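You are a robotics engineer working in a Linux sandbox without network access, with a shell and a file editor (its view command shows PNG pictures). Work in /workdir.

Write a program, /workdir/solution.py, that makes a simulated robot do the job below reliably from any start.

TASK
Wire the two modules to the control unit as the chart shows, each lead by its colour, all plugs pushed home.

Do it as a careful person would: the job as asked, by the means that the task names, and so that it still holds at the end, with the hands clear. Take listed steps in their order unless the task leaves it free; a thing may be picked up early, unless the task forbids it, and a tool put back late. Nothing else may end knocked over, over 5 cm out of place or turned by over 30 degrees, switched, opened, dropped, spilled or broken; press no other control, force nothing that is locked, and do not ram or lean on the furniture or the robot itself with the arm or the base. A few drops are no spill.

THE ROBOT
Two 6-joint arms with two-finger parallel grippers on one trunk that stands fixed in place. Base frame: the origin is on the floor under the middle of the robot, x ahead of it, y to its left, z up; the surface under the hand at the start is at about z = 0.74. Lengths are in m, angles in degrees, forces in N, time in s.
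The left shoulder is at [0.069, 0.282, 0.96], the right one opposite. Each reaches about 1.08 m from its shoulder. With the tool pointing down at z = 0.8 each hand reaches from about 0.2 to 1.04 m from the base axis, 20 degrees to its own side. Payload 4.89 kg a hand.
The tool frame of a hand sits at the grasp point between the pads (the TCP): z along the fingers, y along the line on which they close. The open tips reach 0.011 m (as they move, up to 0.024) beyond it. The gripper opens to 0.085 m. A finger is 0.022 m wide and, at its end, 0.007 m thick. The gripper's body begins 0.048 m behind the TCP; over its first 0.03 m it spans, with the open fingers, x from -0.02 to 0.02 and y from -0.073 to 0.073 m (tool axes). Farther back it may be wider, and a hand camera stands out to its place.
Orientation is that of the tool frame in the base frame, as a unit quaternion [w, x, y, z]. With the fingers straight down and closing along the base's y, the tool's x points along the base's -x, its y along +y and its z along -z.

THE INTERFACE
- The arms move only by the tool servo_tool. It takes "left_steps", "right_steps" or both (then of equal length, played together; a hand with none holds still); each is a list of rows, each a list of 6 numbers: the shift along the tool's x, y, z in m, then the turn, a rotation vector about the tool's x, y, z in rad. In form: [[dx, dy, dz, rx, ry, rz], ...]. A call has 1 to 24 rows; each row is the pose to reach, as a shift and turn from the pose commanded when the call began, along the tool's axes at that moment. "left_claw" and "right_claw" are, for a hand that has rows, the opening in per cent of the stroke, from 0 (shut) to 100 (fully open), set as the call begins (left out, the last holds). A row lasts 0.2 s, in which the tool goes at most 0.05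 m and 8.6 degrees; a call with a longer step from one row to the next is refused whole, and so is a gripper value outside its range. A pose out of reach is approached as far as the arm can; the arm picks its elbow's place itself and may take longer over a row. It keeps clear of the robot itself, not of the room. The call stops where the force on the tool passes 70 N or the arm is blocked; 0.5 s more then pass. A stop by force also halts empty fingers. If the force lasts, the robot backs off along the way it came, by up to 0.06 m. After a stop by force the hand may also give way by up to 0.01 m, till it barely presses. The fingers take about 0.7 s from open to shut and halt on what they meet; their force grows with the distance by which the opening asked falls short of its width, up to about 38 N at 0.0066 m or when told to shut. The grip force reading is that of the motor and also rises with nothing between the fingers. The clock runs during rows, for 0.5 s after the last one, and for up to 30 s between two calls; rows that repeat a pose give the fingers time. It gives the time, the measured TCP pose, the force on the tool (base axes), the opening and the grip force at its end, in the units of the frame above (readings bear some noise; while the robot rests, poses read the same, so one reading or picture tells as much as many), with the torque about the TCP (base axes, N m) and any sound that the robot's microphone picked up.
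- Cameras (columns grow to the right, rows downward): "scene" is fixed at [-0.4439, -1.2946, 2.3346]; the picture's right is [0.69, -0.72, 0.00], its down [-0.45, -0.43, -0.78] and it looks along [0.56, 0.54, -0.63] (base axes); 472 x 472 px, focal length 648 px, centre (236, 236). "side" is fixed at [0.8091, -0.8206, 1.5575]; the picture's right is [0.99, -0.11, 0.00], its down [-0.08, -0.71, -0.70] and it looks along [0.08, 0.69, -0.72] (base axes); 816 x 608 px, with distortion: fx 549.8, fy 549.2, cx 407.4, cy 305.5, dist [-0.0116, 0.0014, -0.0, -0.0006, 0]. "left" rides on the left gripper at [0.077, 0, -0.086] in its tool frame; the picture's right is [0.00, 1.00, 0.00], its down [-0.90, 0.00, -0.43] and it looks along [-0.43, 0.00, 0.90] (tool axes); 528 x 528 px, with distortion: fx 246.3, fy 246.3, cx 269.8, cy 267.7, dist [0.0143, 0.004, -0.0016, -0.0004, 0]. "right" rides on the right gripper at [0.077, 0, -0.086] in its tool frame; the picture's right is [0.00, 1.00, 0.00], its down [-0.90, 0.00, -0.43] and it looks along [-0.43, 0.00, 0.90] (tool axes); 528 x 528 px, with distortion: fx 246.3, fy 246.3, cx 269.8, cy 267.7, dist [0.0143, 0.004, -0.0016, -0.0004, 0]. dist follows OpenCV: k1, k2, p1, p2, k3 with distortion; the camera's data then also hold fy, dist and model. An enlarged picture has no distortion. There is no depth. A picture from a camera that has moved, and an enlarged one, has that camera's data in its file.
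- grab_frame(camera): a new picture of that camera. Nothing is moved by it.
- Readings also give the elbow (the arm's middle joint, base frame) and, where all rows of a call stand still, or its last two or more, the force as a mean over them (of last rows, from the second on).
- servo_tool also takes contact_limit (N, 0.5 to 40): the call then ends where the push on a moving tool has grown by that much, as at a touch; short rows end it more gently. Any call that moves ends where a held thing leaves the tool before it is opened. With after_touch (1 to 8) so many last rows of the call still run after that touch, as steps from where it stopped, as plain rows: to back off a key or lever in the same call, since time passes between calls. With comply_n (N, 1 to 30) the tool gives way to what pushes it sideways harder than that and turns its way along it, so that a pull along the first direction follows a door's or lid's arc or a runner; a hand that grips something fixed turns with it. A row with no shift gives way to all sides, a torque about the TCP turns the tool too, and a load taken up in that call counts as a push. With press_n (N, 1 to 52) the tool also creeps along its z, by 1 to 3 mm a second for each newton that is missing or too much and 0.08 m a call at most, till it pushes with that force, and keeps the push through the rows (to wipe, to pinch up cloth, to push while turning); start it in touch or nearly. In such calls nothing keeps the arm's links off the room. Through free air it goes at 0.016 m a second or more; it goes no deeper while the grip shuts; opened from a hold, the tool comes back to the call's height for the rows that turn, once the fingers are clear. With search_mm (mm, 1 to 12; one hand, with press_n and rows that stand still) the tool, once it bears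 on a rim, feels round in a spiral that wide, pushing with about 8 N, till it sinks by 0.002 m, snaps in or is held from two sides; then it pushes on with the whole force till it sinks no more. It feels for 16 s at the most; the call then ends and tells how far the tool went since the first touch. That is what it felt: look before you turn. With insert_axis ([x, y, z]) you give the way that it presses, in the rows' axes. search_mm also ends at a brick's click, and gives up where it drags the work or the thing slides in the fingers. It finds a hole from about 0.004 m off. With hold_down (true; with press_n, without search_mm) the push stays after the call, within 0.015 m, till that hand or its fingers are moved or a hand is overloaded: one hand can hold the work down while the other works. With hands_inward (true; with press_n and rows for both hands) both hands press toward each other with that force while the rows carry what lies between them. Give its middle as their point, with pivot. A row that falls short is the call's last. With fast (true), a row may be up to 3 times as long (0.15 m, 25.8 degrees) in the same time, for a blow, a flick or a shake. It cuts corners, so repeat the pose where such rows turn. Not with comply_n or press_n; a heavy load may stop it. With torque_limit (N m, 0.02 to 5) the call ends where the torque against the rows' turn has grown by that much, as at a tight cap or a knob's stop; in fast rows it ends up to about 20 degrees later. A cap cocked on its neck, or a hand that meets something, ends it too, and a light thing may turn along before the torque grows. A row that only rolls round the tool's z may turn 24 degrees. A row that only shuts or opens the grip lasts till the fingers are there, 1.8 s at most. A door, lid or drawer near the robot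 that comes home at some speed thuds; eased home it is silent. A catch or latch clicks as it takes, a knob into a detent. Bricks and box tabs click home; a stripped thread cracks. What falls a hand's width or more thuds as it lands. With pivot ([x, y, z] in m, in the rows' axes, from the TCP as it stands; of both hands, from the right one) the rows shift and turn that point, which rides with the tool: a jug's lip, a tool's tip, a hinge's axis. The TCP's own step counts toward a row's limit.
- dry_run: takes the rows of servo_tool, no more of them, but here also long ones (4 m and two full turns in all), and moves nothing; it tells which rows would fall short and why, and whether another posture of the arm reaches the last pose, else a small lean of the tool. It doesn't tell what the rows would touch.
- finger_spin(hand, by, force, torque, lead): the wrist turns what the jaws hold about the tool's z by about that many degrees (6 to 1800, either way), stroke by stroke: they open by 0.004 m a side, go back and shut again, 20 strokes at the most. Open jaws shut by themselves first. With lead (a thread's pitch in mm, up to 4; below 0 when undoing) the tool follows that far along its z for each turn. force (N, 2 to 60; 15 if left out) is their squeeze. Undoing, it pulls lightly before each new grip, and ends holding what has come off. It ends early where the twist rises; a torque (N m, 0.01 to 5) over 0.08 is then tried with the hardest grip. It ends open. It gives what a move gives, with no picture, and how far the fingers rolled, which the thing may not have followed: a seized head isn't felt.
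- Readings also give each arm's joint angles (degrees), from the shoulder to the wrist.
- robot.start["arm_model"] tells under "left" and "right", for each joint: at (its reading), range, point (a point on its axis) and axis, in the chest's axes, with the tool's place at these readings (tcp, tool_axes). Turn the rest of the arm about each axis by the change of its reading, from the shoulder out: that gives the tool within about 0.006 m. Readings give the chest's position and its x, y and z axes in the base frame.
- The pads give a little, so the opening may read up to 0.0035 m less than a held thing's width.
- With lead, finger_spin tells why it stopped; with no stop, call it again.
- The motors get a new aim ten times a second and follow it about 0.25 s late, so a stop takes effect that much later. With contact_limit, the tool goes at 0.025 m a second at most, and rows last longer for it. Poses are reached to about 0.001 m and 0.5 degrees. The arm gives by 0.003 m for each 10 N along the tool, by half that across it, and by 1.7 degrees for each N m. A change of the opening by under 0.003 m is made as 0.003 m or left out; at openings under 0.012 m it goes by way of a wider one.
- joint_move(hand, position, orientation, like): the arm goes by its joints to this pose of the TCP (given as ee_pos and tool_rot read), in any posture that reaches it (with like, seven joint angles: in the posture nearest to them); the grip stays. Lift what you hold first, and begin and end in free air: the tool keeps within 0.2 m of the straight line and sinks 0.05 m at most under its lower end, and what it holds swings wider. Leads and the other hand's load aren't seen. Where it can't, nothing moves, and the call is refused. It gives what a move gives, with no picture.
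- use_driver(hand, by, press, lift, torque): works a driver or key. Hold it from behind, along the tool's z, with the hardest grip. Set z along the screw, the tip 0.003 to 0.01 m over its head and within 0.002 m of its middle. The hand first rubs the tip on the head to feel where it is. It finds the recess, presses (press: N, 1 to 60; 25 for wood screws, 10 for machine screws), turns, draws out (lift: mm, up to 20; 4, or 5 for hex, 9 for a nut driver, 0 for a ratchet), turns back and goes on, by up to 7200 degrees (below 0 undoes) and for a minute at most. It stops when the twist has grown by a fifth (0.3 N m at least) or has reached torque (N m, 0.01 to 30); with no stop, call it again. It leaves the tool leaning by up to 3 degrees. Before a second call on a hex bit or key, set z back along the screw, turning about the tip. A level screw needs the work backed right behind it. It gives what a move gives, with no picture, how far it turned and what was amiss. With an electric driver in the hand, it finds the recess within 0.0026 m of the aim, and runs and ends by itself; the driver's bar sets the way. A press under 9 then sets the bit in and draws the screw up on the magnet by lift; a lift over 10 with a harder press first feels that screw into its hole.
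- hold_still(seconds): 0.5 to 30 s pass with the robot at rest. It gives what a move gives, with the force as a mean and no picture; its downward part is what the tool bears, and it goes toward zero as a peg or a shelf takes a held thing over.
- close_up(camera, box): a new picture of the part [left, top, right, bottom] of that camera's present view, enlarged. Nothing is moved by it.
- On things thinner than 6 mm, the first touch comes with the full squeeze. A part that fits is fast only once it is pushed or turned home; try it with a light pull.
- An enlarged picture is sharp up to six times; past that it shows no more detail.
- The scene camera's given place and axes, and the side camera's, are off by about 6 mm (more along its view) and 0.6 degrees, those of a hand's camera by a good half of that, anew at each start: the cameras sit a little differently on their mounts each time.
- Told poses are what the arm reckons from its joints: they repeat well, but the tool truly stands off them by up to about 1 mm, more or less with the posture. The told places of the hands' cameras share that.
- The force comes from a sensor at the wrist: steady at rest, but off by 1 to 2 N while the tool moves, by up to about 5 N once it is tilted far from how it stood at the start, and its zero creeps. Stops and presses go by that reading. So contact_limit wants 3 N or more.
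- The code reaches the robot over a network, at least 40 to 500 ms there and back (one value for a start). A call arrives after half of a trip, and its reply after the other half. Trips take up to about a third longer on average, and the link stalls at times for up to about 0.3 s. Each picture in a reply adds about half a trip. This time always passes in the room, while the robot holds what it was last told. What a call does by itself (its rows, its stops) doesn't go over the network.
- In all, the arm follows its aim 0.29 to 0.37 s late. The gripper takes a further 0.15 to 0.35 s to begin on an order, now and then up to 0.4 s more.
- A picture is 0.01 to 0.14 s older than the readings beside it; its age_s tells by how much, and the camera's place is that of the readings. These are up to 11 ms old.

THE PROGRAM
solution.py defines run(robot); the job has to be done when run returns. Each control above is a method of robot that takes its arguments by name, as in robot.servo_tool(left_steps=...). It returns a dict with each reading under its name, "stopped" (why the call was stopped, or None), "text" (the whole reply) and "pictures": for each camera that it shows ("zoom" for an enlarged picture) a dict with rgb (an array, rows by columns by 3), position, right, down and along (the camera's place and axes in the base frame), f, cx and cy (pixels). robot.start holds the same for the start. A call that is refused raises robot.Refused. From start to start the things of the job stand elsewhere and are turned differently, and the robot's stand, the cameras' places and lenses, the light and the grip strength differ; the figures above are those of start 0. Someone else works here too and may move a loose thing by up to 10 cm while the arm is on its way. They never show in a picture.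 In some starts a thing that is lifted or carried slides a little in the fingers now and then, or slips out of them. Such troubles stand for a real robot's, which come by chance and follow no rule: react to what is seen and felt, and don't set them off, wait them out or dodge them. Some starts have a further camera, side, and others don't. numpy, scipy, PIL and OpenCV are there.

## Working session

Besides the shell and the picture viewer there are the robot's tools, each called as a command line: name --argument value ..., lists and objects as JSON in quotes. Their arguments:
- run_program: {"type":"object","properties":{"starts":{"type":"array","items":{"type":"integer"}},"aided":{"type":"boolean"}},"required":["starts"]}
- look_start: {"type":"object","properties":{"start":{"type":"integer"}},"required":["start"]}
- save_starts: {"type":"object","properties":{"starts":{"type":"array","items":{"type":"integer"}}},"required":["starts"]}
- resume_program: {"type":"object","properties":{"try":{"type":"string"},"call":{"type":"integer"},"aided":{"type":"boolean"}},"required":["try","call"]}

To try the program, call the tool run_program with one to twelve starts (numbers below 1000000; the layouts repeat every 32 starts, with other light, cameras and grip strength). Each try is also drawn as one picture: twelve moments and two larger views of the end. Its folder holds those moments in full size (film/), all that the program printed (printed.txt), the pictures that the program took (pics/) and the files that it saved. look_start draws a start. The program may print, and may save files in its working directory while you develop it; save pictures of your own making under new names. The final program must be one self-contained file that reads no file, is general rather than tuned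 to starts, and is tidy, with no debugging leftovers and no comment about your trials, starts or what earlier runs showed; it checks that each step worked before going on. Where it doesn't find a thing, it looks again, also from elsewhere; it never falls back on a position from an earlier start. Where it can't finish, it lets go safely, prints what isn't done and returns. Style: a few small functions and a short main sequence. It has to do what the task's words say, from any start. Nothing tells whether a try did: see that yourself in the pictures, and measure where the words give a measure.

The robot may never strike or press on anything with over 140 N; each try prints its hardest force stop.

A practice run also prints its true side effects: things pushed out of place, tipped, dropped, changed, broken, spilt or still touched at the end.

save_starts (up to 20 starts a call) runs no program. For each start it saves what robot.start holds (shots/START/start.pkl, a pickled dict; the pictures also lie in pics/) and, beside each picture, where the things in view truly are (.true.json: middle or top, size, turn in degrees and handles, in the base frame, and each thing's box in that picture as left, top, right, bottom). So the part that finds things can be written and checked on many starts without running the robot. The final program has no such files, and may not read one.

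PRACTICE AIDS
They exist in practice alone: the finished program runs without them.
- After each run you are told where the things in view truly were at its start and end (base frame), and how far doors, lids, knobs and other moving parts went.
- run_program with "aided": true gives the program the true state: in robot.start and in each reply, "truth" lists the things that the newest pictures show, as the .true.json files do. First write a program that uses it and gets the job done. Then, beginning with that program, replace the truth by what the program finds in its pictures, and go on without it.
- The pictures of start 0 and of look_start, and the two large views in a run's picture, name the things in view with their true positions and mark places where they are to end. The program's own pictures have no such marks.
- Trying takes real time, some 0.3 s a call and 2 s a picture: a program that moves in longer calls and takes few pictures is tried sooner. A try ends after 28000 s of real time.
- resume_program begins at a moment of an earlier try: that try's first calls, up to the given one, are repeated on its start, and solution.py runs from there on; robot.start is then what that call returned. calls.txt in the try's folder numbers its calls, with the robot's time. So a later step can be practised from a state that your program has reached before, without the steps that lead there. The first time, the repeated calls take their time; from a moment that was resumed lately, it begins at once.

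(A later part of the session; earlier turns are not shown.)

```bash
cd /workdir; cat src/4_job.py
```

```text
# ---------------------------------------------------------------- taking and laying plugs

def grasp(yaw, tilt):
    """A tool's pose in a plug's frame. With yaw 0 or 180 it takes the sides, with 90 the body's ends."""
    lean = np.radians(abs(tilt))
    if yaw % 180:  # the tips' edge passes over the nose and the boot, and ends level with the body's top
        slide = max(FINGER_HALF_WIDTH - 0.003 / np.sin(lean), 0)
        return tool_down(yaw=yaw, tilt=tilt) @ pose((slide, 0, -FINGER_TIP - 0.005 / np.cos(lean)))
    height = 0.0015 - BODY[2] + FINGER_TIP * np.cos(lean) + FINGER_HALF_WIDTH * np.sin(lean)
    return tool_down((-0.002, 0, 0), yaw, tilt) @ pose((0, 0, -height / np.cos(lean)))


def levelled(plug):
    """A lying plug's pose as the closing fingers will square it up."""
    pitch = -np.degrees(np.arcsin(plug[2, 0]))
    if abs(pitch) < 5 and plug[2, 3] < BENCH + BODY[2] + 0.0025:
        return pose((*plug[:2, 3], BENCH + BODY[2]), heading(plug))
    return pose((*plug[:2, 3], max(plug[2, 3], BENCH + BODY[2])), heading(plug), np.clip(pitch, -20, 20))


def turn_left_to_do(end, plug):
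    """By how much a plug has to turn to face the boxes without a loop in its lead."""
    return (end.side * heading(plug) + 60) % 360 - 60


def room_for(bench, end, tool, opening):
    """How far the fingers in that pose keep from the other plugs; none if the gripper meets a box or the bench."""
    points = apply(tool, gripper_points(opening))
    if bench.gap(points) < 0.004 or points[8:, 2].min() < BENCH + 0.005:
        return 0
    fingers = apply(tool, grid((-0.007, 0, 0.007), (-opening / 2 - 0.004, opening / 2 + 0.004), (0.02, 0.005, -0.01)))
    others = [other.pose for other in bench.lying(end)] + [bench.seat(other) for other in bench.ends if other.home]
    return min((np.linalg.norm(fingers[:, None] - apply(other, grid(np.linspace(-0.014, 0.018, 5), [0], [0])),
                               axis=-1).min() for other in others), default=1)


def choose_grasp(bench, end, goal, plugging):
    """The best hand, grasp and opening that can take a plug where it lies and bring it to the goal, or None."""
    styles = [(0, 15), (0, 25), (0, 7), (0, 33)]
    if not plugging:
        styles += [(180, 15), (180, 0), (0, -10), (180, 28), (0, -25)]
        styles += [(yaw, tilt) for tilt in (15, 28, 38) for yaw in (90, -90)]
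    plug, tight = levelled(end.pose), [(None, 0.008)]
    hands = sorted(bench.hands.values(), key=lambda hand: -hand.side * (plug[1, 3] + goal[1, 3] - 2 * bench.middle))
    if plugging and end.colour == "blue" and not end.other.home:
        hands = [bench.hands[end.side]]
    for hand, play, (yaw, tilt) in product(hands, (0.014, 0.008), styles):
        hold, opening = grasp(yaw, tilt), 2 * BODY[0 if yaw % 180 else 1] + play
        start, finish = plug @ hold, goal @ hold
        turn = end.side * (turn_left_to_do(end, goal) - turn_left_to_do(end, plug))
        if (hand.plug is None and abs(tool_yaw(finish) - tool_yaw(start) - turn) < 90
                and all(hand.reaches(tool) for tool in (start, raised(start, 0.09), finish, raised(finish, 0.06)))
                and (plugging or room_for(bench, end, finish, opening) > ROOM)):
            room = room_for(bench, end, start, opening)
            if room > ROOM:
                return hand, hold, opening
            tight.append(((hand, hold, opening), room))
    return None if plugging else best_of(tight)[0]


def examine(bench, end, view, reach):
    """Measures a loose plug in a close view."""
    twins = [other.pose for other in bench.lying(end) if other.colour == end.colour]
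    plugs = [(plug, share - 5 * apart(plug, end.pose))
             for plug, share in plugs_in(bench, view, end.colour, end.pose[:3, 3], reach)
             if all(apart(plug, twin) > min(0.015, apart(plug, end.pose)) for twin in twins)]
    guess = best_of(plugs)[0] if plugs else end.pose
    flat = [fit_plug(view, end.colour, pose((*guess[:2, 3], BENCH + body[2]), heading(guess)), LYING, body)
            for body in (BODY, ON_ITS_SIDE)]
    fits = [(plug, share + 0.05) for plug, share in flat]
    for enough, yaws, pitches in ((0.9, [0], [0]), (0.6, (-30, 0, 30), (0, 20))):  # rolled, or held up by its lead
        if best_of(fits)[1] < enough:
            fits += [fit_plug(view, end.colour, raised(guess, 0.003 * any(turn)) @ pose((0, 0, 0), *turn), ANYHOW)
                     for turn in product(yaws, pitches, (0, 30, 60))]
    plug, share = best_of(fits)
    flat = best_of(flat)  # DEV
    note("  examine", end, show(flat[0]), np.round([flat[1]], 2), *([] if plug is flat[0] else [show(plug), np.round(share, 2), truth(plug)]))  # DEV
    if share < 0.45:
        raise Retry(f"the {end} isn't where it was")
    return plug


def measure_hold(end):
    """Measures how the plug sits in the fingers; tells whether that is about as expected."""
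    hand, expected = end.hand, end.held
    body, trust = (ON_ITS_SIDE, 0.02) if hand.width < NARROW else (BODY, 0.1)  # in a hold that hasn't slipped
    view = hand.look(expected[:3, 3], 0.026)
    plug, share = fit_plug(view, end.colour, expected, HELD, body, held=True)
    tight = plug, share  # DEV
    if share < 0.8:
        slips = [(pose((x, 0, z), pitch=pitch), SLIPPED)
                 for x, z, pitch in [(0, 0, 0), *product((-0.004, 0.004), (-0.004, 0.002), (-10, 10))]]
        slips += [(pose(roll=roll), ROLLED) for roll in (-7, 7) if hand.width > WIDE]
        fits = [fit_plug(view, end.colour, expected @ slip, spread, body, held=True) for slip, spread in slips]
        plug, share = best_of((plug, share - 20 * np.linalg.norm(plug[:3, 3] - expected[:3, 3]))
                              for plug, share in [(plug, share + trust)] + fits)
    note("  hold", show(inverse(expected) @ tight[0]), round(tight[1], 2), *([] if plug is tight[0] else [show(inverse(expected) @ plug), round(share, 2)]), "true", truth(expected), "width", hand.width)  # DEV
    keep("hold", view, end.colour, expected, hand.pose)  # DEV
    if share < 0.37:
        raise Retry(f"the {end} isn't seen in the fingers")
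    hand.plug = inverse(hand.pose) @ plug
    return np.linalg.norm(untwist(inverse(expected) @ plug) / np.repeat([0.004, 0.08], 3)) < 1


def close_on(end, hand, plug, tool):
    """Lowers the open fingers round a plug and grips it."""
    hand.feel_to(tool)
    hand.grip(0)
    hand.plug, end.hand = inverse(hand.pose) @ plug, hand
    note("  gripped", hand.name, hand.width, "off", show(inverse(tool) @ hand.pose), hand.force, "yaw", round(tool_yaw(inverse(plug) @ tool)), "tilt", round(np.degrees(np.arccos(-(inverse(plug) @ tool)[2, 2]))), "tips", round(1000 * (apply(hand.pose, gripper_points(0.017))[:8, 2].min() - BENCH), 1))  # DEV
    if abs(hand.width - 2 * np.abs(hand.plug[1, :3]) @ BODY) > 0.0025:
        raise Retry(f"the fingers didn't close squarely on the {end}")


def draw(bench, cable, *offsets):
    """Pinches a lead at that pose on it, draws it through these offsets and lets go. Tells whether a hand could."""
    for hand, yaw in product(bench.free_hands(cable), (0, 180)):
        tool = tool_down((*cable[:2, 3], BENCH + FINGER_TIP + 0.001), heading(cable) + yaw)
        if all(hand.reaches(stop) and bench.gap(apply(stop, gripper_points(PINCH))) > 0.004
               for stop in (tool, pose(offsets[-1]) @ tool)):
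            hand.go(raised(tool, 0.05), PINCH)
            hand.feel_to(tool)
            hand.grip(0)
            note("  pinched", hand.width, show(inverse(tool) @ hand.pose))  # DEV
            try:
                hand.move(*[pose(offset) @ hand.pose for offset in offsets], contact_limit=GUARD)
            except Retry as trouble:
                print(trouble)
            hand.grip(PINCH)
            hand.move(raised(hand.pose, 0.07), contact_limit=GUARD)
            return True
    return False


def far_stretch(bench, end):
    """The places (x, y) under a plug's own lead where that comes down from the other end's socket."""
    line = apply(bench.seat(end.other), grid(np.arange(-0.12, 0, 0.005), [0], [0]))
    return line[:, :2] if end.other.home else np.empty((0, 2))


def map_cables(bench, end, view):
    """The course of a lying plug's lead in a view from above, and the places (x, y) of all else that is in the way."""
    plug = levelled(end.pose)
    points = level_plane(np.add.outer(plug[:2, 3], (-0.28, 0.28)), BENCH + CABLE)[::2, ::2].reshape(-1, 3)
    shown = spot_cables(view, points, [bench.corners(name, 0.002) for name in bench.boxes])
    places, own = points[:, :2], shown[end.colour]
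    cables = np.any(list(shown.values()), axis=0) | (places[:, 0] < bench.edge)
    path = trace_cable(plug, places[own], places[cables])
    gaps = KDTree(np.linspace(path[:-1], path[1:], 4).reshape(-1, 2)).query(places)[0]
    own &= (gaps < 0.006) | (np.abs(apply(inverse(plug), points)[:, :2]) < (0.028, 0.015)).all(1)
    return path, np.r_[places[cables & ~own], far_stretch(bench, end), [plug[:2, 3] + 1]]


def plan_draws(bench, end, path, obstacles):
    """Ways to draw a plug back by its lead, the best first: the pinch's pose, its shift and the plug's."""
    def lack(room, places):
        return max(room - obstacles.query(places)[0].min(), 0)

    obstacles, plans = KDTree(obstacles), []
    anchor = None if end.other.loose else (bench.seat(end.other) if end.other.home else end.other.held)[:2, 3]
    for k, turn, length in product(range(3, min(len(path) - 1, 20)), range(-60, 61, 20), np.arange(0.03, 0.13, 0.015)):
        course = bearings(path[k + 1] - path[k - 1])
        shift = length * directions(course + turn)
        way = np.r_[path[:k], path[k] + np.arange(0, length + 0.01, 0.01)[:, None] * directions(course + turn)]
        stiff = 1 - k / 20  # near the pinch the lead moves with it, further off it follows its own course
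        place = stiff * (path[0] + shift) + (1 - stiff) * way[round(100 * length)]
        cost = 3 * lack(0.021, way[k:k + 1]) + lack(0.012, way[k:]) + lack(0.035, [place]) + 0.04 * (length + k / 100)
        cost += 0.5 * max(0.07 - bench.gap([[*place, BENCH]]), 0) + max(bench.edge + 0.04 - way[-1, 0], 0)
        cost += sum(0.5 * np.clip(0.03 - bench.outside_bow(lead, place[None])[0], 0, 0.06) for lead in bench.wired)
        if anchor is not None:
            reach = max(LENGTH[end.colour] - k / 100 - 0.05, np.linalg.norm(path[k] - anchor))
            cost += 3 * max(np.linalg.norm(path[k] + shift - anchor) - reach, 0)
        plans.append((cost, pose((*path[k], BENCH), course + 180), shift, place - path[0]))
    return [plan[1:] for plan in sorted(plans, key=lambda plan: plan[0])]


def draw_out(bench, end):
    """Pinches a plug's lead where it lies free, and draws the plug from a tight spot to a clear one."""
    for hand in bench.free_hands(end.pose)[:1]:
        above = [hand.aimed_at(apply(levelled(end.pose), (-0.06, 0, 0)), 0.28, 0, tilt) for tilt in (-15, 0, 15)]
        hand.go(next(filter(hand.reaches, above), above[-1]), STROKE)
        view = hand.look()
        keep("draw", view, end.colour, end.pose, bench.boxes, bench.edge)  # DEV
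        for cable, shift, plug_shift in plan_draws(bench, end, *map_cables(bench, end, view))[:100]:
            if draw(bench, cable, (*shift / 2, 0.004), (*shift, 0.004)):
                note("  draw_out", end, show(cable), np.round(shift, 3), np.round(end.pose[:2, 3] + plug_shift, 3))  # DEV
                end.pose = pose((*plug_shift, 0)) @ end.pose
                survey(bench, [end])
                return True
    return False


def is_covered(bench, end, view):
    """Whether another lead lies over a plug, or a fixed one so close that the fingers would take it too."""
    plug, boxes = levelled(end.pose), [bench.corners(name, 0.002) for name in bench.boxes]
    places = grid(np.arange(-0.07, 0.05, 0.001), np.arange(-0.035, 0.035, 0.001), [BODY[2]])
    body = grid((-0.018, 0.018), (-0.011, 0.011), (-0.01, 0.01))
    tail = np.r_[grid([-0.015], (-0.008, 0.008), (-0.008, 0.008)), grid([-0.1], (-0.05, 0.05), [-0.005])]
    points, own = apply(plug, places), [apply(plug, body), apply(plug, tail)]
    shown = spot_cables(view, points, boxes)
    shown[end.colour] = spot_cables(view, points, boxes + own)[end.colour]
    fixed = {left.colour for left, _ in bench.wired}
    counts = [(np.abs(places[where, :2]) < ((0.018, 0.016) if colour in fixed else (0.013, 0.006))).all(1).sum()
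              for colour, where in shown.items()]
    if max(counts): note("  cables", dict(zip(shown, map(int, counts))))  # DEV
    return max(counts) >= 25 or any(np.linalg.norm(far_stretch(bench, end) - plug[:2, 3], axis=1) < 0.025)


def lowest_grip(view, plug, tool):
    """A tool pose, raised as far as the fingertips need to stay above the bench and any lead beside the plug."""
    beside = apply(placed(plug, (*plug[:2, 3], BENCH + CABLE / 2)),
                   grid(np.linspace(-0.014, 0.014, 8), np.r_[-0.024:-0.0135:0.002, 0.014:0.0245:0.002], [0]))
    by_its_sides = abs(tool[:3, 1] @ plug[:3, 1]) > 0.5
    floor = BENCH + 0.001 + CABLE * (by_its_sides and view.shows_lead(beside).sum() > 2)
    return raised(tool, max(0, floor - apply(tool, gripper_points(2 * BODY[1]))[:8, 2].min()))


def take(bench, end, goal, plugging):
    """Looks at a plug from above and from close by, and grips it fit for that goal. Tells whether any grasp fits."""
    close = False
    for look in range(7):
        choice = choose_grasp(bench, end, goal, plugging)
        if choice is None:
            return False
        (hand, hold, opening), before = choice, end.pose
        hand.go(raised(levelled(before) @ hold, 0.035 if close else 0.09), opening)
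        view = hand.look(before[:3, 3], 0.04 if close else 0.08)
        if not close: keep("far", view, end.colour, before, bench.boxes)  # DEV
        end.pose = examine(bench, end, view, 0.06 if close else 0.1)
        if close and apart(before, end.pose) < 0.004 and before[:3, 0] @ end.pose[:3, 0] > 0.9:
            plug = levelled(end.pose)
            try:
                close_on(end, hand, plug, lowest_grip(view, plug, plug @ hold))
            except Retry:
                if end.hand is not None and hand.width < 0.012:
                    let_go(end)
                    draw_out(bench, end)
                raise
            return True
        close = close or look > 2 or not (is_covered(bench, end, view) and draw_out(bench, end))
    raise Retry(f"the views of the {end} don't agree")


def let_go(end, relief=(0, 0, 0)):
    """Opens the fingers, giving way by the relief, and lifts the hand off."""
    hand = end.hand
    end.pose, end.hand, hand.plug = end.held, None, None
    hand.shift(relief, opening=max(hand.width + 0.011, 0.028))
    hand.move(raised(hand.pose, 0.07), step=0.025)


def carry(end, *goals, guard=GUARD):
    """Moves a held plug through these poses, as long as the force on it stays under the guard."""
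    hand = end.hand
    if hand.width > 0.012:
        hand.move(*[goal @ inverse(hand.plug) for goal in goals], step=0.025, contact_limit=guard)
< truncated lines 257-424 >
...sts = clearing_places(bench, end)
    chosen = relocate(bench, end, places, yaws, costs)
    end.other.pose = placed(end.other.pose, (*trailing[chosen], BENCH + BODY[2]))
    survey(bench, [end, end.other])


def pair_blue_plugs(bench):
    """Pairs the blue plugs so that those of a lead lie in line and its length apart."""
    def misfit(left, right):
        askew = abs((inverse(left.pose) @ right.pose)[1, 3]) + abs((inverse(right.pose) @ left.pose)[1, 3])
        return abs(apart(left.pose, right.pose) - LENGTH["blue"]) + 0.1 * askew

    (a, b), (c, d) = bench.leads[3:]
    note("pairing", round(misfit(a, d) + misfit(c, b), 3), round(misfit(a, b) + misfit(c, d), 3))  # DEV
    if misfit(a, d) + misfit(c, b) < misfit(a, b) + misfit(c, d):
        b.swap(d)


def clear_front(bench):
    """Moves those plugs of the long leads that the short leads would cover, the foremost first."""
    ends = [end for end in bench.ends if end.colour not in SHORT_LEADS]
    moves = dict.fromkeys(ends, 0)
    survey(bench, ends)
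    pair_blue_plugs(bench)
    while in_the_way := [end for end in ends if end.seen and moves[end] < 2 and
                         hindrance(bench, end.pose[None, :2, 3])[0] > 0.02 + 0.015 * moves[end]]:
        end = min(in_the_way, key=lambda end: end.pose[0, 3])
        moves[end] += 1
        persist(move_out, bench, end, tries=2)


def make_ready(bench, end):
    """Lays a plug so that a hand can take it the right way for its socket."""
    plug, seat = levelled(end.pose), bench.seat(end)
    turn = turn_left_to_do(end, plug)
    y = np.clip(np.clip(plug[1, 3], seat[1, 3] - 0.38, seat[1, 3] + 0.38), bench.middle - 0.42, bench.middle + 0.42)
    face = bench.face(y - 0.1, y + 0.1)
    wish = np.array([np.clip(plug[0, 3], face - 0.13, face - 0.08), y])
    places = wish + grid(np.arange(-0.04, 0.011, 0.005), np.arange(-0.08, 0.081, 0.01))
    costs = np.linalg.norm(places - wish, axis=1) + crowding(bench, end, places)
    if not end.other.loose:
        anchor = bench.seat(end.other) if end.other.home else end.other.held
        reach = max(apart(plug, anchor), 0.18) if end.other.home else apart(plug, anchor) - 0.015
        costs += 5 * np.maximum(np.linalg.norm(places - anchor[:2, 3], axis=1) - reach, 0)
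    note("make_ready", end, show(plug), "turn", round(turn))  # DEV
    yaw = end.side * np.clip(turn, 0, 45 if end.other.home and end.colour in SHORT_LEADS else 80)
    relocate(bench, end, places, np.full(len(places), yaw), costs)


def untwist_lead(end):
    """Lets go of a plug a little above the bench, so that its twisted lead rolls it upright."""
    note("  untwist", end)  # DEV
    carry(end, pose((0, -0.01 * end.side, 0.025)) @ end.held)
    let_go(end)


def fetch(bench, end):
    """Gets a plug into a hand, held the right way for its socket. A blue one is keyed, and narrower on its side."""
    for attempt in range(4):
        if end.hand is not None:
            return
        find(bench, [end])
        if turn_left_to_do(end, end.pose) > 135 or not take(bench, end, bench.seat(end), True):
            make_ready(bench, end)
        elif end.colour == "blue" and end.hand.width < NARROW and attempt < 2:
            untwist_lead(end)
    if end.hand is None:
        raise Retry(f"the {end} can't be taken the right way")


# ---------------------------------------------------------------- plugging in

def locate_box(bench, hand, end):
    """Looks at an end's box from above its socket; returns the picture and the plug's pose when home."""
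    box = bench.boxes[end.box]
    view = hand.look(apply(box, (0, 0.7 * LABELS[end.box][end.socket][0], SOCKET_HEIGHT)), 0.09)
    seen, share = fit_box(view, end.box, box)
    note("  box", end.box, show(inverse(box) @ seen), round(share, 2))  # DEV
    if share < 0.2:
        seen = search_box(bench.boxes, hand.look(), end.box)
        if seen is None:
            bench.moved.add(end.box)
            raise Retry(f"box {end.box} isn't where it was")
    bench.boxes[end.box] = placed(seen, (*seen[:2, 3], BENCH))
    return view, end.seat(seen)


def bring_to_socket(bench, end):
    """Carries a held plug over its socket, finds that anew and lowers the plug before it; returns its seat."""
    plug, over = end.held, raised(bench.seat(end), 0.07)
    lifted = placed(plug, (*plug[:2, 3], max(plug[2, 3], over[2, 3] - 0.03)))
    face = bench.face(plug[1, 3], over[1, 3])

    def way(x, near):
        return lifted, placed(lifted, (min(x, plug[0, 3]), *lifted[1:3, 3])), placed(near, (x, *near[1:3, 3])), over

    end.hand.make_room(over)
    try:
        carry(end, *way(face - 0.065, over))
    except Caught:
        carry(end, *way(face - 0.24, raised(over, -0.04)))  # round the front of the bows
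    _, seat = locate_box(bench, end.hand, end)
    before = seat @ pose((-NOSE[end.colour] - 0.014, 0, 0))
    carry(end, raised(before, 0.07), before)
    return seat


def line_up(end, seat):
    """Measures the hold where no label lies behind the plug, and sets its nose just before the socket."""
    for _ in range(3):
        carry(end, seat @ pose((-0.04, 0, 0)), guard=None)
        if measure_hold(end):
            break
    goal = seat @ pose((-NOSE[end.colour] - 0.003, 0, 0))
    for _ in range(3):
        carry(end, goal, guard=None)
        if np.abs((inverse(goal) @ end.held)[1:3, 3]).max() < 0.0005:
            break


def push(end, seat, overshoot):
    """Pushes a plug in till it snaps or sticks, and at most by overshoot past its seat, as the box may slide.

    Returns how far it has come past its seat, or None if it snapped in.
    """
    hand, axis, zero = end.hand, seat[:3, 0], end.hand.force
    zero_moment = hand.moment  # DEV

    def past():
        return (inverse(seat) @ end.held)[0, 3]

    stopped = hand.shift(axis * max(-past() - 0.004, 0.002))
    while not hand.snapped:
        force = hand.force - zero
        along = -force @ axis
        note("    push", round(-past() * 1000, 1), np.round(force, 1), np.round(hand.moment - zero_moment + np.cross(hand.pose[:3, 3] - (hand.pose @ hand.plug @ pose((0.02, 0, 0)))[:3, 3], force), 2))  # DEV
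        on_rim = along > 14 and past() < 0.0025 - NOSE[end.colour]
        if stopped or on_rim or along > 45 or past() > overshoot or hand.width < 0.012:
            return past()
        stopped = hand.shift(axis * 0.003 + 0.0001 * (force + along * axis))
    note("    push", round(-past() * 1000, 1), np.round(hand.force - zero, 1), "True")  # DEV
    hand.shift(axis * 0.0015)
    return None


def leave_in_socket(end, seat):
    end.home = True
    let_go(end, 0.00025 * max(-end.hand.force @ seat[:3, 0] - 5, 0) * -seat[:3, 0])


def look_into_socket(bench, hand, end):
    """An end's seat, and how far out of it its plug is seen to stand."""
    for yaw in (0, 30, -30):
        hand.go(raised(bench.seat(end) @ grasp(0, 15) @ pose(yaw=yaw), 0.07), 0.028)
        view, seat = locate_box(bench, hand, end)
        plug, share = best_of(fit_plug(view, end.colour, seat @ pose((x, 0, 0)), SEATED, body)
                              for x in (0, -0.005) for body in (BODY, ON_ITS_SIDE))
        note("  is_home", end, show(inverse(seat) @ plug), round(share, 2), "true", truth(seat))  # DEV
        if share > 0.3:
            return seat, -(inverse(seat) @ plug)[0, 3]
    end.home = False
    raise Retry(f"the {end} isn't in its socket")


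def check_home(bench, end, snapped=True):
    """Looks whether a plug is flush in its socket; takes it anew and pushes if it isn't or if it didn't snap."""
    hand = bench.free_hands(bench.seat(end))[0]
    for _ in range(4):
        seat, out = look_into_socket(bench, hand, end)
        if snapped and out < 0.0022:
            return
        plug, end.home = seat @ pose((-out, 0, 0)), False
        hand.move(raised(plug @ grasp(0, 15), 0.025))
        close_on(end, hand, plug, plug @ grasp(0, 15))
        push(end, seat, 0.06)
        leave_in_socket(end, seat)
        snapped = True
    end.home = False
    raise Retry(f"the {end} doesn't go home")


def connect(bench, end):
    """Gets one end of a lead home."""
    while bench.moved:
        find_box_again(bench, bench.moved.pop())
    if end.home:
        return check_home(bench, end)
    fetch(bench, end)
    seat = bring_to_socket(bench, end)
    for _ in range(3):
        line_up(end, seat)
        past = push(end, seat, 0.004)
        if past is None or past > 0.0025 - NOSE[end.colour]:
            leave_in_socket(end, seat)
            return check_home(bench, end, past is None)
    raise Retry(f"the {end} doesn't enter its socket")


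# ---------------------------------------------------------------- the leads

def choose_outer_plug(bench, first, second):
    find(bench, [first, second])
    if abs(first.pose[1, 3] - bench.middle) < abs(second.pose[1, 3] - bench.middle):
        first.swap(second)


def free_lead(bench, outer, inner):
    """Draws a short lead out if it runs under its module: sideways, so that the module stays where it is."""
    note("free_lead", round(bench.gap(apply(inner.pose, [(-0.13, 0, 0)])), 3))  # DEV
    if bench.gap(apply(inner.pose, [(-0.13, 0, 0)])) > 0.01:
        return
    plug = levelled(outer.pose)
    y = np.clip(plug[1, 3] + 0.13 * SHORT_LEADS[outer.colour], bench.middle - 0.58, bench.middle + 0.58)
    goal = placed(plug, (plug[0, 3] - 0.04, y, plug[2, 3]))
    if take(bench, outer, goal, False):
        carry(outer, raised(outer.held, 0.01), raised(goal, 0.035), guard=2 * GUARD)
        bench.moved.add(inner.box)
        lay(bench, outer, goal)
        survey(bench, [outer, inner])


def wire_short_lead(bench, lead):
    """Brings a short lead round from beside its module, outer plug first, with the other trailing."""
    first, second = sorted(lead, key=lambda end: end.box != "unit")
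    persist(choose_outer_plug, bench, first, second, tries=1)
    persist(free_lead, bench, first, second, tries=2)
    if persist(connect, bench, first):
        second.pose = bench.seat(first) @ pose((-0.1, 0.15 * second.side, 0))
    persist(connect, bench, second)


def cross(leads):
    """Whether the straight lines between the plugs of two leads cross or come close."""
    lines = np.array([[end.pose[:2, 3] for end in lead[::-1]] for lead in leads])
    shared = lines[:, 0, 1].max(), lines[:, 1, 1].min()
    gaps = np.subtract(*(np.interp(shared, line[:, 1], line[:, 0]) for line in lines))
    return gaps.min() < 0.02 and gaps.max() > -0.02


def order_blue_leads(bench):
    """Settles which blue lead goes first, and where: it is to lie on top and to leave the other's plugs free."""
    def rest(lead):
        return next(other for other in bench.leads[3:] if other is not lead)

    def cost(lead, sockets):
        own, others = (np.array([end.pose[:2, 3] for end in ends]) for ends in (lead, rest(lead)))
        on_top = max(end.layer for end in lead) > max(end.layer for end in rest(lead))
        covering = np.clip(0.055 - bench.outside_bow(sockets, others), 0, 0.07).sum()
        return covering + 0.1 * (own - others)[:, 0].mean() - on_top * (0.07 if cross(bench.leads[3:]) else 0.015)

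    lead, sockets = min(product(bench.leads[3:], repeat=2), key=lambda choice: cost(*choice))
    note("  blue order", *sockets, cross(bench.leads[3:]), [e.layer for e in bench.ends[6:]], [round(cost(*c), 3) for c in product(bench.leads[3:], repeat=2)])  # DEV
    for end, twin in zip(lead, sockets):
        end.swap(twin)
    bench.leads[3:] = sockets, rest(sockets)


def hang_together(left, right):
    """Draws two held plugs gently apart and feels whether they are on one lead."""
    for end in (right, left):
        carry(end, raised(end.held, 0.02))
    hand, tail = left.hand, (BOOT[1, 0], 0, 0)
    way = apply(left.held, tail) - apply(right.held, tail)
    slack = LENGTH["blue"] + 2 * tail[0] - np.linalg.norm(way)
    if slack > 0.015:
        carry(left, pose((slack - 0.01) * unit(way)) @ left.held)
    before = hand.pose  # DEV
    taut = hand.follow(poses_between(hand.pose, pose(0.05 * unit(way)) @ hand.pose, 0.0025), contact_limit=4)
    note("  taut", bool(taut), "slack", round(slack, 4), "went", round(apart(before, hand.pose), 4), hand.force, right.hand.force)  # DEV
    hand.shift(-0.015 * unit(way))
    if min(hand.width, right.hand.width) < 0.012:
        raise Retry("a blue plug slipped out")
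    return bool(taut)


def take_both_ends(bench, left, right):
    """Takes both ends of a long lead, so that neither strays."""
    find(bench, [left, right])
    fetch(bench, left)
    fetch(bench, right)
    if left.hand is None:
        raise Retry(f"the {left} had to be set down")


def take_first_blue_lead(bench, *ends):
    find(bench, ends)
    order_blue_leads(bench)
    (left, right), (_, twin) = bench.leads[3:]
    take_both_ends(bench, left, right)
    if not hang_together(left, right):
        set_down(bench, right)
        right.swap(twin)
        raise Retry("the two blue plugs were of different leads")


def hold_up(bench, end, y):
    """Lifts a held plug to that y, in front of the sockets."""
    plug = end.held
    x = min(plug[0, 3], bench.face(bench.middle, plug[1, 3]) - 0.1)
    carry(end, pose((0, -0.01 * end.side, 0.03)) @ plug, pose((x, y, BENCH + 0.06), 70 * end.side))


def give_slack(bench, left, right):
    """Holds a lead's left plug where the right one reaches its socket with ease, without pulling it taut."""
    y = np.clip(left.held[1, 3], *(bench.seat(right)[1, 3] + np.array([0.3, 0.38])))
    if y > left.held[1, 3] - 0.02:
        hold_up(bench, right, right.held[1, 3] + y - left.held[1, 3] + 0.04)
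    hold_up(bench, left, y)


def wire_held_lead(bench, left, right):
    if left.hand is not None:
        persist(give_slack, bench, left, right, tries=1)
    persist(connect, bench, right)
    persist(connect, bench, left)


def wire_blue_leads(bench):
    if persist(take_first_blue_lead, bench, *bench.leads[3], *bench.leads[4]):
        wire_held_lead(bench, *bench.leads[3])
        persist(take_both_ends, bench, *bench.leads[4], tries=2)
        wire_held_lead(bench, *bench.leads[4])


def check_all(bench):
    """Looks at every plug once more, and connects again those that have come out."""
    for end in sorted(bench.ends, key=lambda end: -bench.seat(end)[1, 3]):
        persist(connect, bench, end, tries=3)


def park(bench):
    for hand in bench.hands.values():
        hand.park()


def run(robot):
    bench = Bench(robot)
    red, black, (orange_left, orange_right) = bench.leads[:3]
    if persist(find_boxes, bench, tries=2):
        persist(clear_front, bench)
        wire_short_lead(bench, red)
        wire_short_lead(bench, black)
        persist(connect, bench, orange_left)
        wire_blue_leads(bench)
        persist(connect, bench, orange_right)
        check_all(bench)
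    persist(park, bench)
    for end in bench.ends:
        if not end.home:
            print(f"Not done: the {end} isn't home.")
```

```bash
cd /workdir; sed -n 255,430p src/4_job.py
```

```text
    if hand.width > 0.012:
        hand.move(*[goal @ inverse(hand.plug) for goal in goals], step=0.025, contact_limit=guard)
    if hand.width < 0.012:
        raise Retry(f"the {end} slipped out")


def lay(bench, end, goal):
    """Carries a held plug over the other leads and sets it down."""
    hand, plug = end.hand, end.held
    height = max(plug[2, 3], goal[2, 3] + 0.035)
    carry(end, placed(plug, (*plug[:2, 3], height)), placed(goal, (*goal[:2, 3], height)))
    try:
        carry(end, raised(goal, 0.01))
    except Caught:  # on something that the lead has drawn along
        goal = pose((-0.045 if goal[0, 3] > bench.edge + 0.09 else 0.045, 0, 0)) @ goal
        carry(end, raised(goal, 0.035), raised(goal, 0.01))
    hand.feel_to(goal @ inverse(hand.plug))
    end.layer = 1 + max(other.layer for other in bench.ends)
    let_go(end)


def nearness(bench, end, places):
    """A cost for a plug at these places (x, y) that grows as other plugs leave the fingers no room."""
    return sum(4 * np.maximum(0.056 - np.linalg.norm(places - other.pose[:2, 3], axis=1), 0)
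               for other in bench.lying(end))


def crowding(bench, end, places):
    """A cost for laying a plug at these places (x, y): on other leads, near other plugs or at the bench's edge."""
    view = bench.overviews[LEFT if places[:, 1].mean() > bench.middle else RIGHT]
    footprint = grid(np.linspace(-0.018, 0.018, 13), np.linspace(-0.02, 0.02, 5), [BENCH + CABLE / 2])
    cost = 0.6 * view.shows_lead(np.pad(places, ((0, 0), (0, 1)))[:, None] + footprint).mean(1)
    cost += 4 * np.maximum(bench.edge + 0.045 - places[:, 0], 0)
    return cost + 10 * np.maximum(np.abs(places[:, 1] - bench.middle) - 0.56, 0) + nearness(bench, end, places)


def lay_nearby(bench, end):
    plug = end.held
    x = min(plug[0, 3], bench.face(plug[1, 3] - 0.05, plug[1, 3] + 0.05) - 0.075)
    places = [x, plug[1, 3]] + grid(np.arange(-0.1, 0.011, 0.005), np.arange(-0.06, 0.061, 0.01))
    costs = 0.5 * np.linalg.norm(places - plug[:2, 3], axis=1) + crowding(bench, end, places)
    if plug[2, 3] > BENCH + 0.025:
        carry(end, placed(plug, (x, *plug[1:3, 3])), guard=None)
    lay(bench, end, placed(plug, (*places[costs.argmin()], BENCH + BODY[2])))


def set_down(bench, end):
    """Empties the hand that took this plug: lays it at a free place, or else just lets go."""
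    for step in (lay_nearby, lambda _, end: let_go(end)):
        try:
            if end.hand is not None:
                step(bench, end)
        except Retry as trouble:
            print(trouble)


def persist(step, bench, *ends, tries=5):
    """Tries a step on these ends till it works, setting them down after each failure; tells whether it did."""
    for _ in range(tries):
        note("==", step.__name__, *ends[:1], _)  # DEV
        try:
            step(bench, *ends)
            return True
        except (Retry, ValueError) as trouble:  # the latter where a picture leaves nothing to fit
            print(trouble)
            for end in ends:
                set_down(bench, end)
    return False


# ---------------------------------------------------------------- rearranging leads

def segment_distance(point, starts, finish):
    along = np.clip(((point - starts) * (finish - starts)).sum(1) / ((finish - starts) ** 2).sum(1), 0, 1)
    return np.linalg.norm(point - starts - along[:, None] * (finish - starts), axis=1)


def relocate(bench, end, places, yaws, costs):
    """Lays a plug at the cheapest of these places (x, y) to which a hand can bring it; returns its index."""
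    for index in np.argsort(costs)[:80:4]:
        goal = pose((*places[index], BENCH + BODY[2]), yaws[index])
        if take(bench, end, goal, False):
            note("  lay", end, show(goal), "cost", round(costs[index], 3))  # DEV
            lay(bench, end, goal)
            return index
    draw_out(bench, end)
    raise Retry(f"no hand could get at the {end}")


def find_overhang(bench, end):
    """Where a lead of that end's colour leaves the bench without coming back, or None."""
    for side, y in ((end.side, 0.1), (end.side, 0.35), (-end.side, 0.15)):
        hand, y = bench.hands[side], bench.middle + side * y
        if hand.plug is not None:
            continue
        for distance in (0.35, 0.22):
            hand.go(hand.aimed_at((bench.edge + 0.02, y, BENCH), distance, 0, 0), STROKE)
            cable = spot_overhang(hand.look(), end.colour, bench.edge, y)
            if cable is None:
                break
            y = cable[1, 3]
        else:
            return cable
    return None


def pull_in(bench, end, cable):
    """Pinches a lead where it hangs below that pose at the edge, as low as it can, and lays its end on the bench."""
    hand, y = bench.free_hands(cable)[0], cable[1, 3] + 0.025 * cable[1, 0]
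    for depth in (0.14, 0.08, 0.03):
        tool = tool_down((bench.edge - 0.027, y, BENCH - depth), 0, 45)
        before = pose((-0.05, 0, 0)) @ tool
        hand.go(before, STROKE)
        hand.feel_to(tool)
        hand.grip(0)
        note("  pull_in", end, show(cable), depth, hand.width, show(hand.pose))  # DEV
        if hand.width > 0.002:
            break
        hand.move(before, opening=STROKE)
    aside = end.side * max(end.side * y, end.side * end.other.pose[1, 3] + 0.15 + depth)
    x = bench.face(aside - 0.1, aside + 0.1) - 0.13
    stops = [(bench.edge - 0.04, y, BENCH - depth), (bench.edge - 0.04, y, BENCH + 0.07 + depth),
             (x, aside, BENCH + 0.07 + depth), (x, aside - end.side * depth, BENCH + 0.06)]
    try:
        hand.move(*[placed(tool, stop) for stop in stops], contact_limit=GUARD)
    finally:
        hand.grip(STROKE / 2)
    end.pose, end.seen = pose((x, aside, BENCH)), False


def find(bench, ends):
    """Makes sure of where these ends lie, and brings back any that hang over the edge."""
    for _ in range(3):
        missing = survey(bench, ends)
        if not missing:
            return
        cable = find_overhang(bench, missing[0])
        if cable is None:
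            break
        pull_in(bench, missing[0], cable)
    raise Retry(f"the {missing[0]} isn't seen")


def hindrance(bench, places):
    """How much a plug at these places (x, y) would lie under the bows to come or under the sockets."""
    red, black, _, blue, _ = (np.maximum(0.05 - bench.outside_bow(lead, places), 0) for lead in bench.leads)
    faces = np.where(places[:, 1] > bench.middle, bench.face(bench.middle, 1), bench.face(-1, bench.middle))
    sockets = np.minimum(places[:, 0] - faces + 0.09, 0.38 - np.abs(places[:, 1] - bench.middle))
    return red + black + 0.3 * np.minimum(blue, 0.05) + np.maximum(sockets, 0)


def clearing_places(bench, end):
    """Places (x, y) for a long lead's plug, with its yaw, where the far plug would be drawn to, and a cost."""
    here, far = end.pose[:2, 3], end.other.pose[:2, 3]
    places = here + grid(np.arange(-0.22, 0.02, 0.005), end.side * np.arange(-0.04, 0.25, 0.01))
    drawn = np.maximum(np.linalg.norm(places - far, axis=1) - LENGTH[end.colour], 0)
    trailing = far + drawn[:, None] * unit(here - far)
    behind = here + 0.58 * (far - here)
    worse = np.maximum(hindrance(bench, trailing) - hindrance(bench, far[None]), 0)
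    costs = 3 * (hindrance(bench, places) + worse) + crowding(bench, end, places)
    costs += 0.25 * np.linalg.norm(places - here, axis=1) + 0.3 * drawn + 0.5 * nearness(bench, end.other, trailing)
    for other in bench.lying(end):
        costs += 4 * np.maximum(0.035 - segment_distance(other.pose[:2, 3], places, behind), 0)
    return places, bearings(places - behind), trailing, costs


def move_out(bench, end):
    """Lays a long lead's plug clear of the bows to come, so that its own lead covers no other plug."""
    find(bench, [end])
    places, yaws, trailing, costs = clearing_places(bench, end)
    chosen = relocate(bench, end, places, yaws, costs)
    end.other.pose = placed(end.other.pose, (*trailing[chosen], BENCH + BODY[2]))
    survey(bench, [end, end.other])


def pair_blue_plugs(bench):
```

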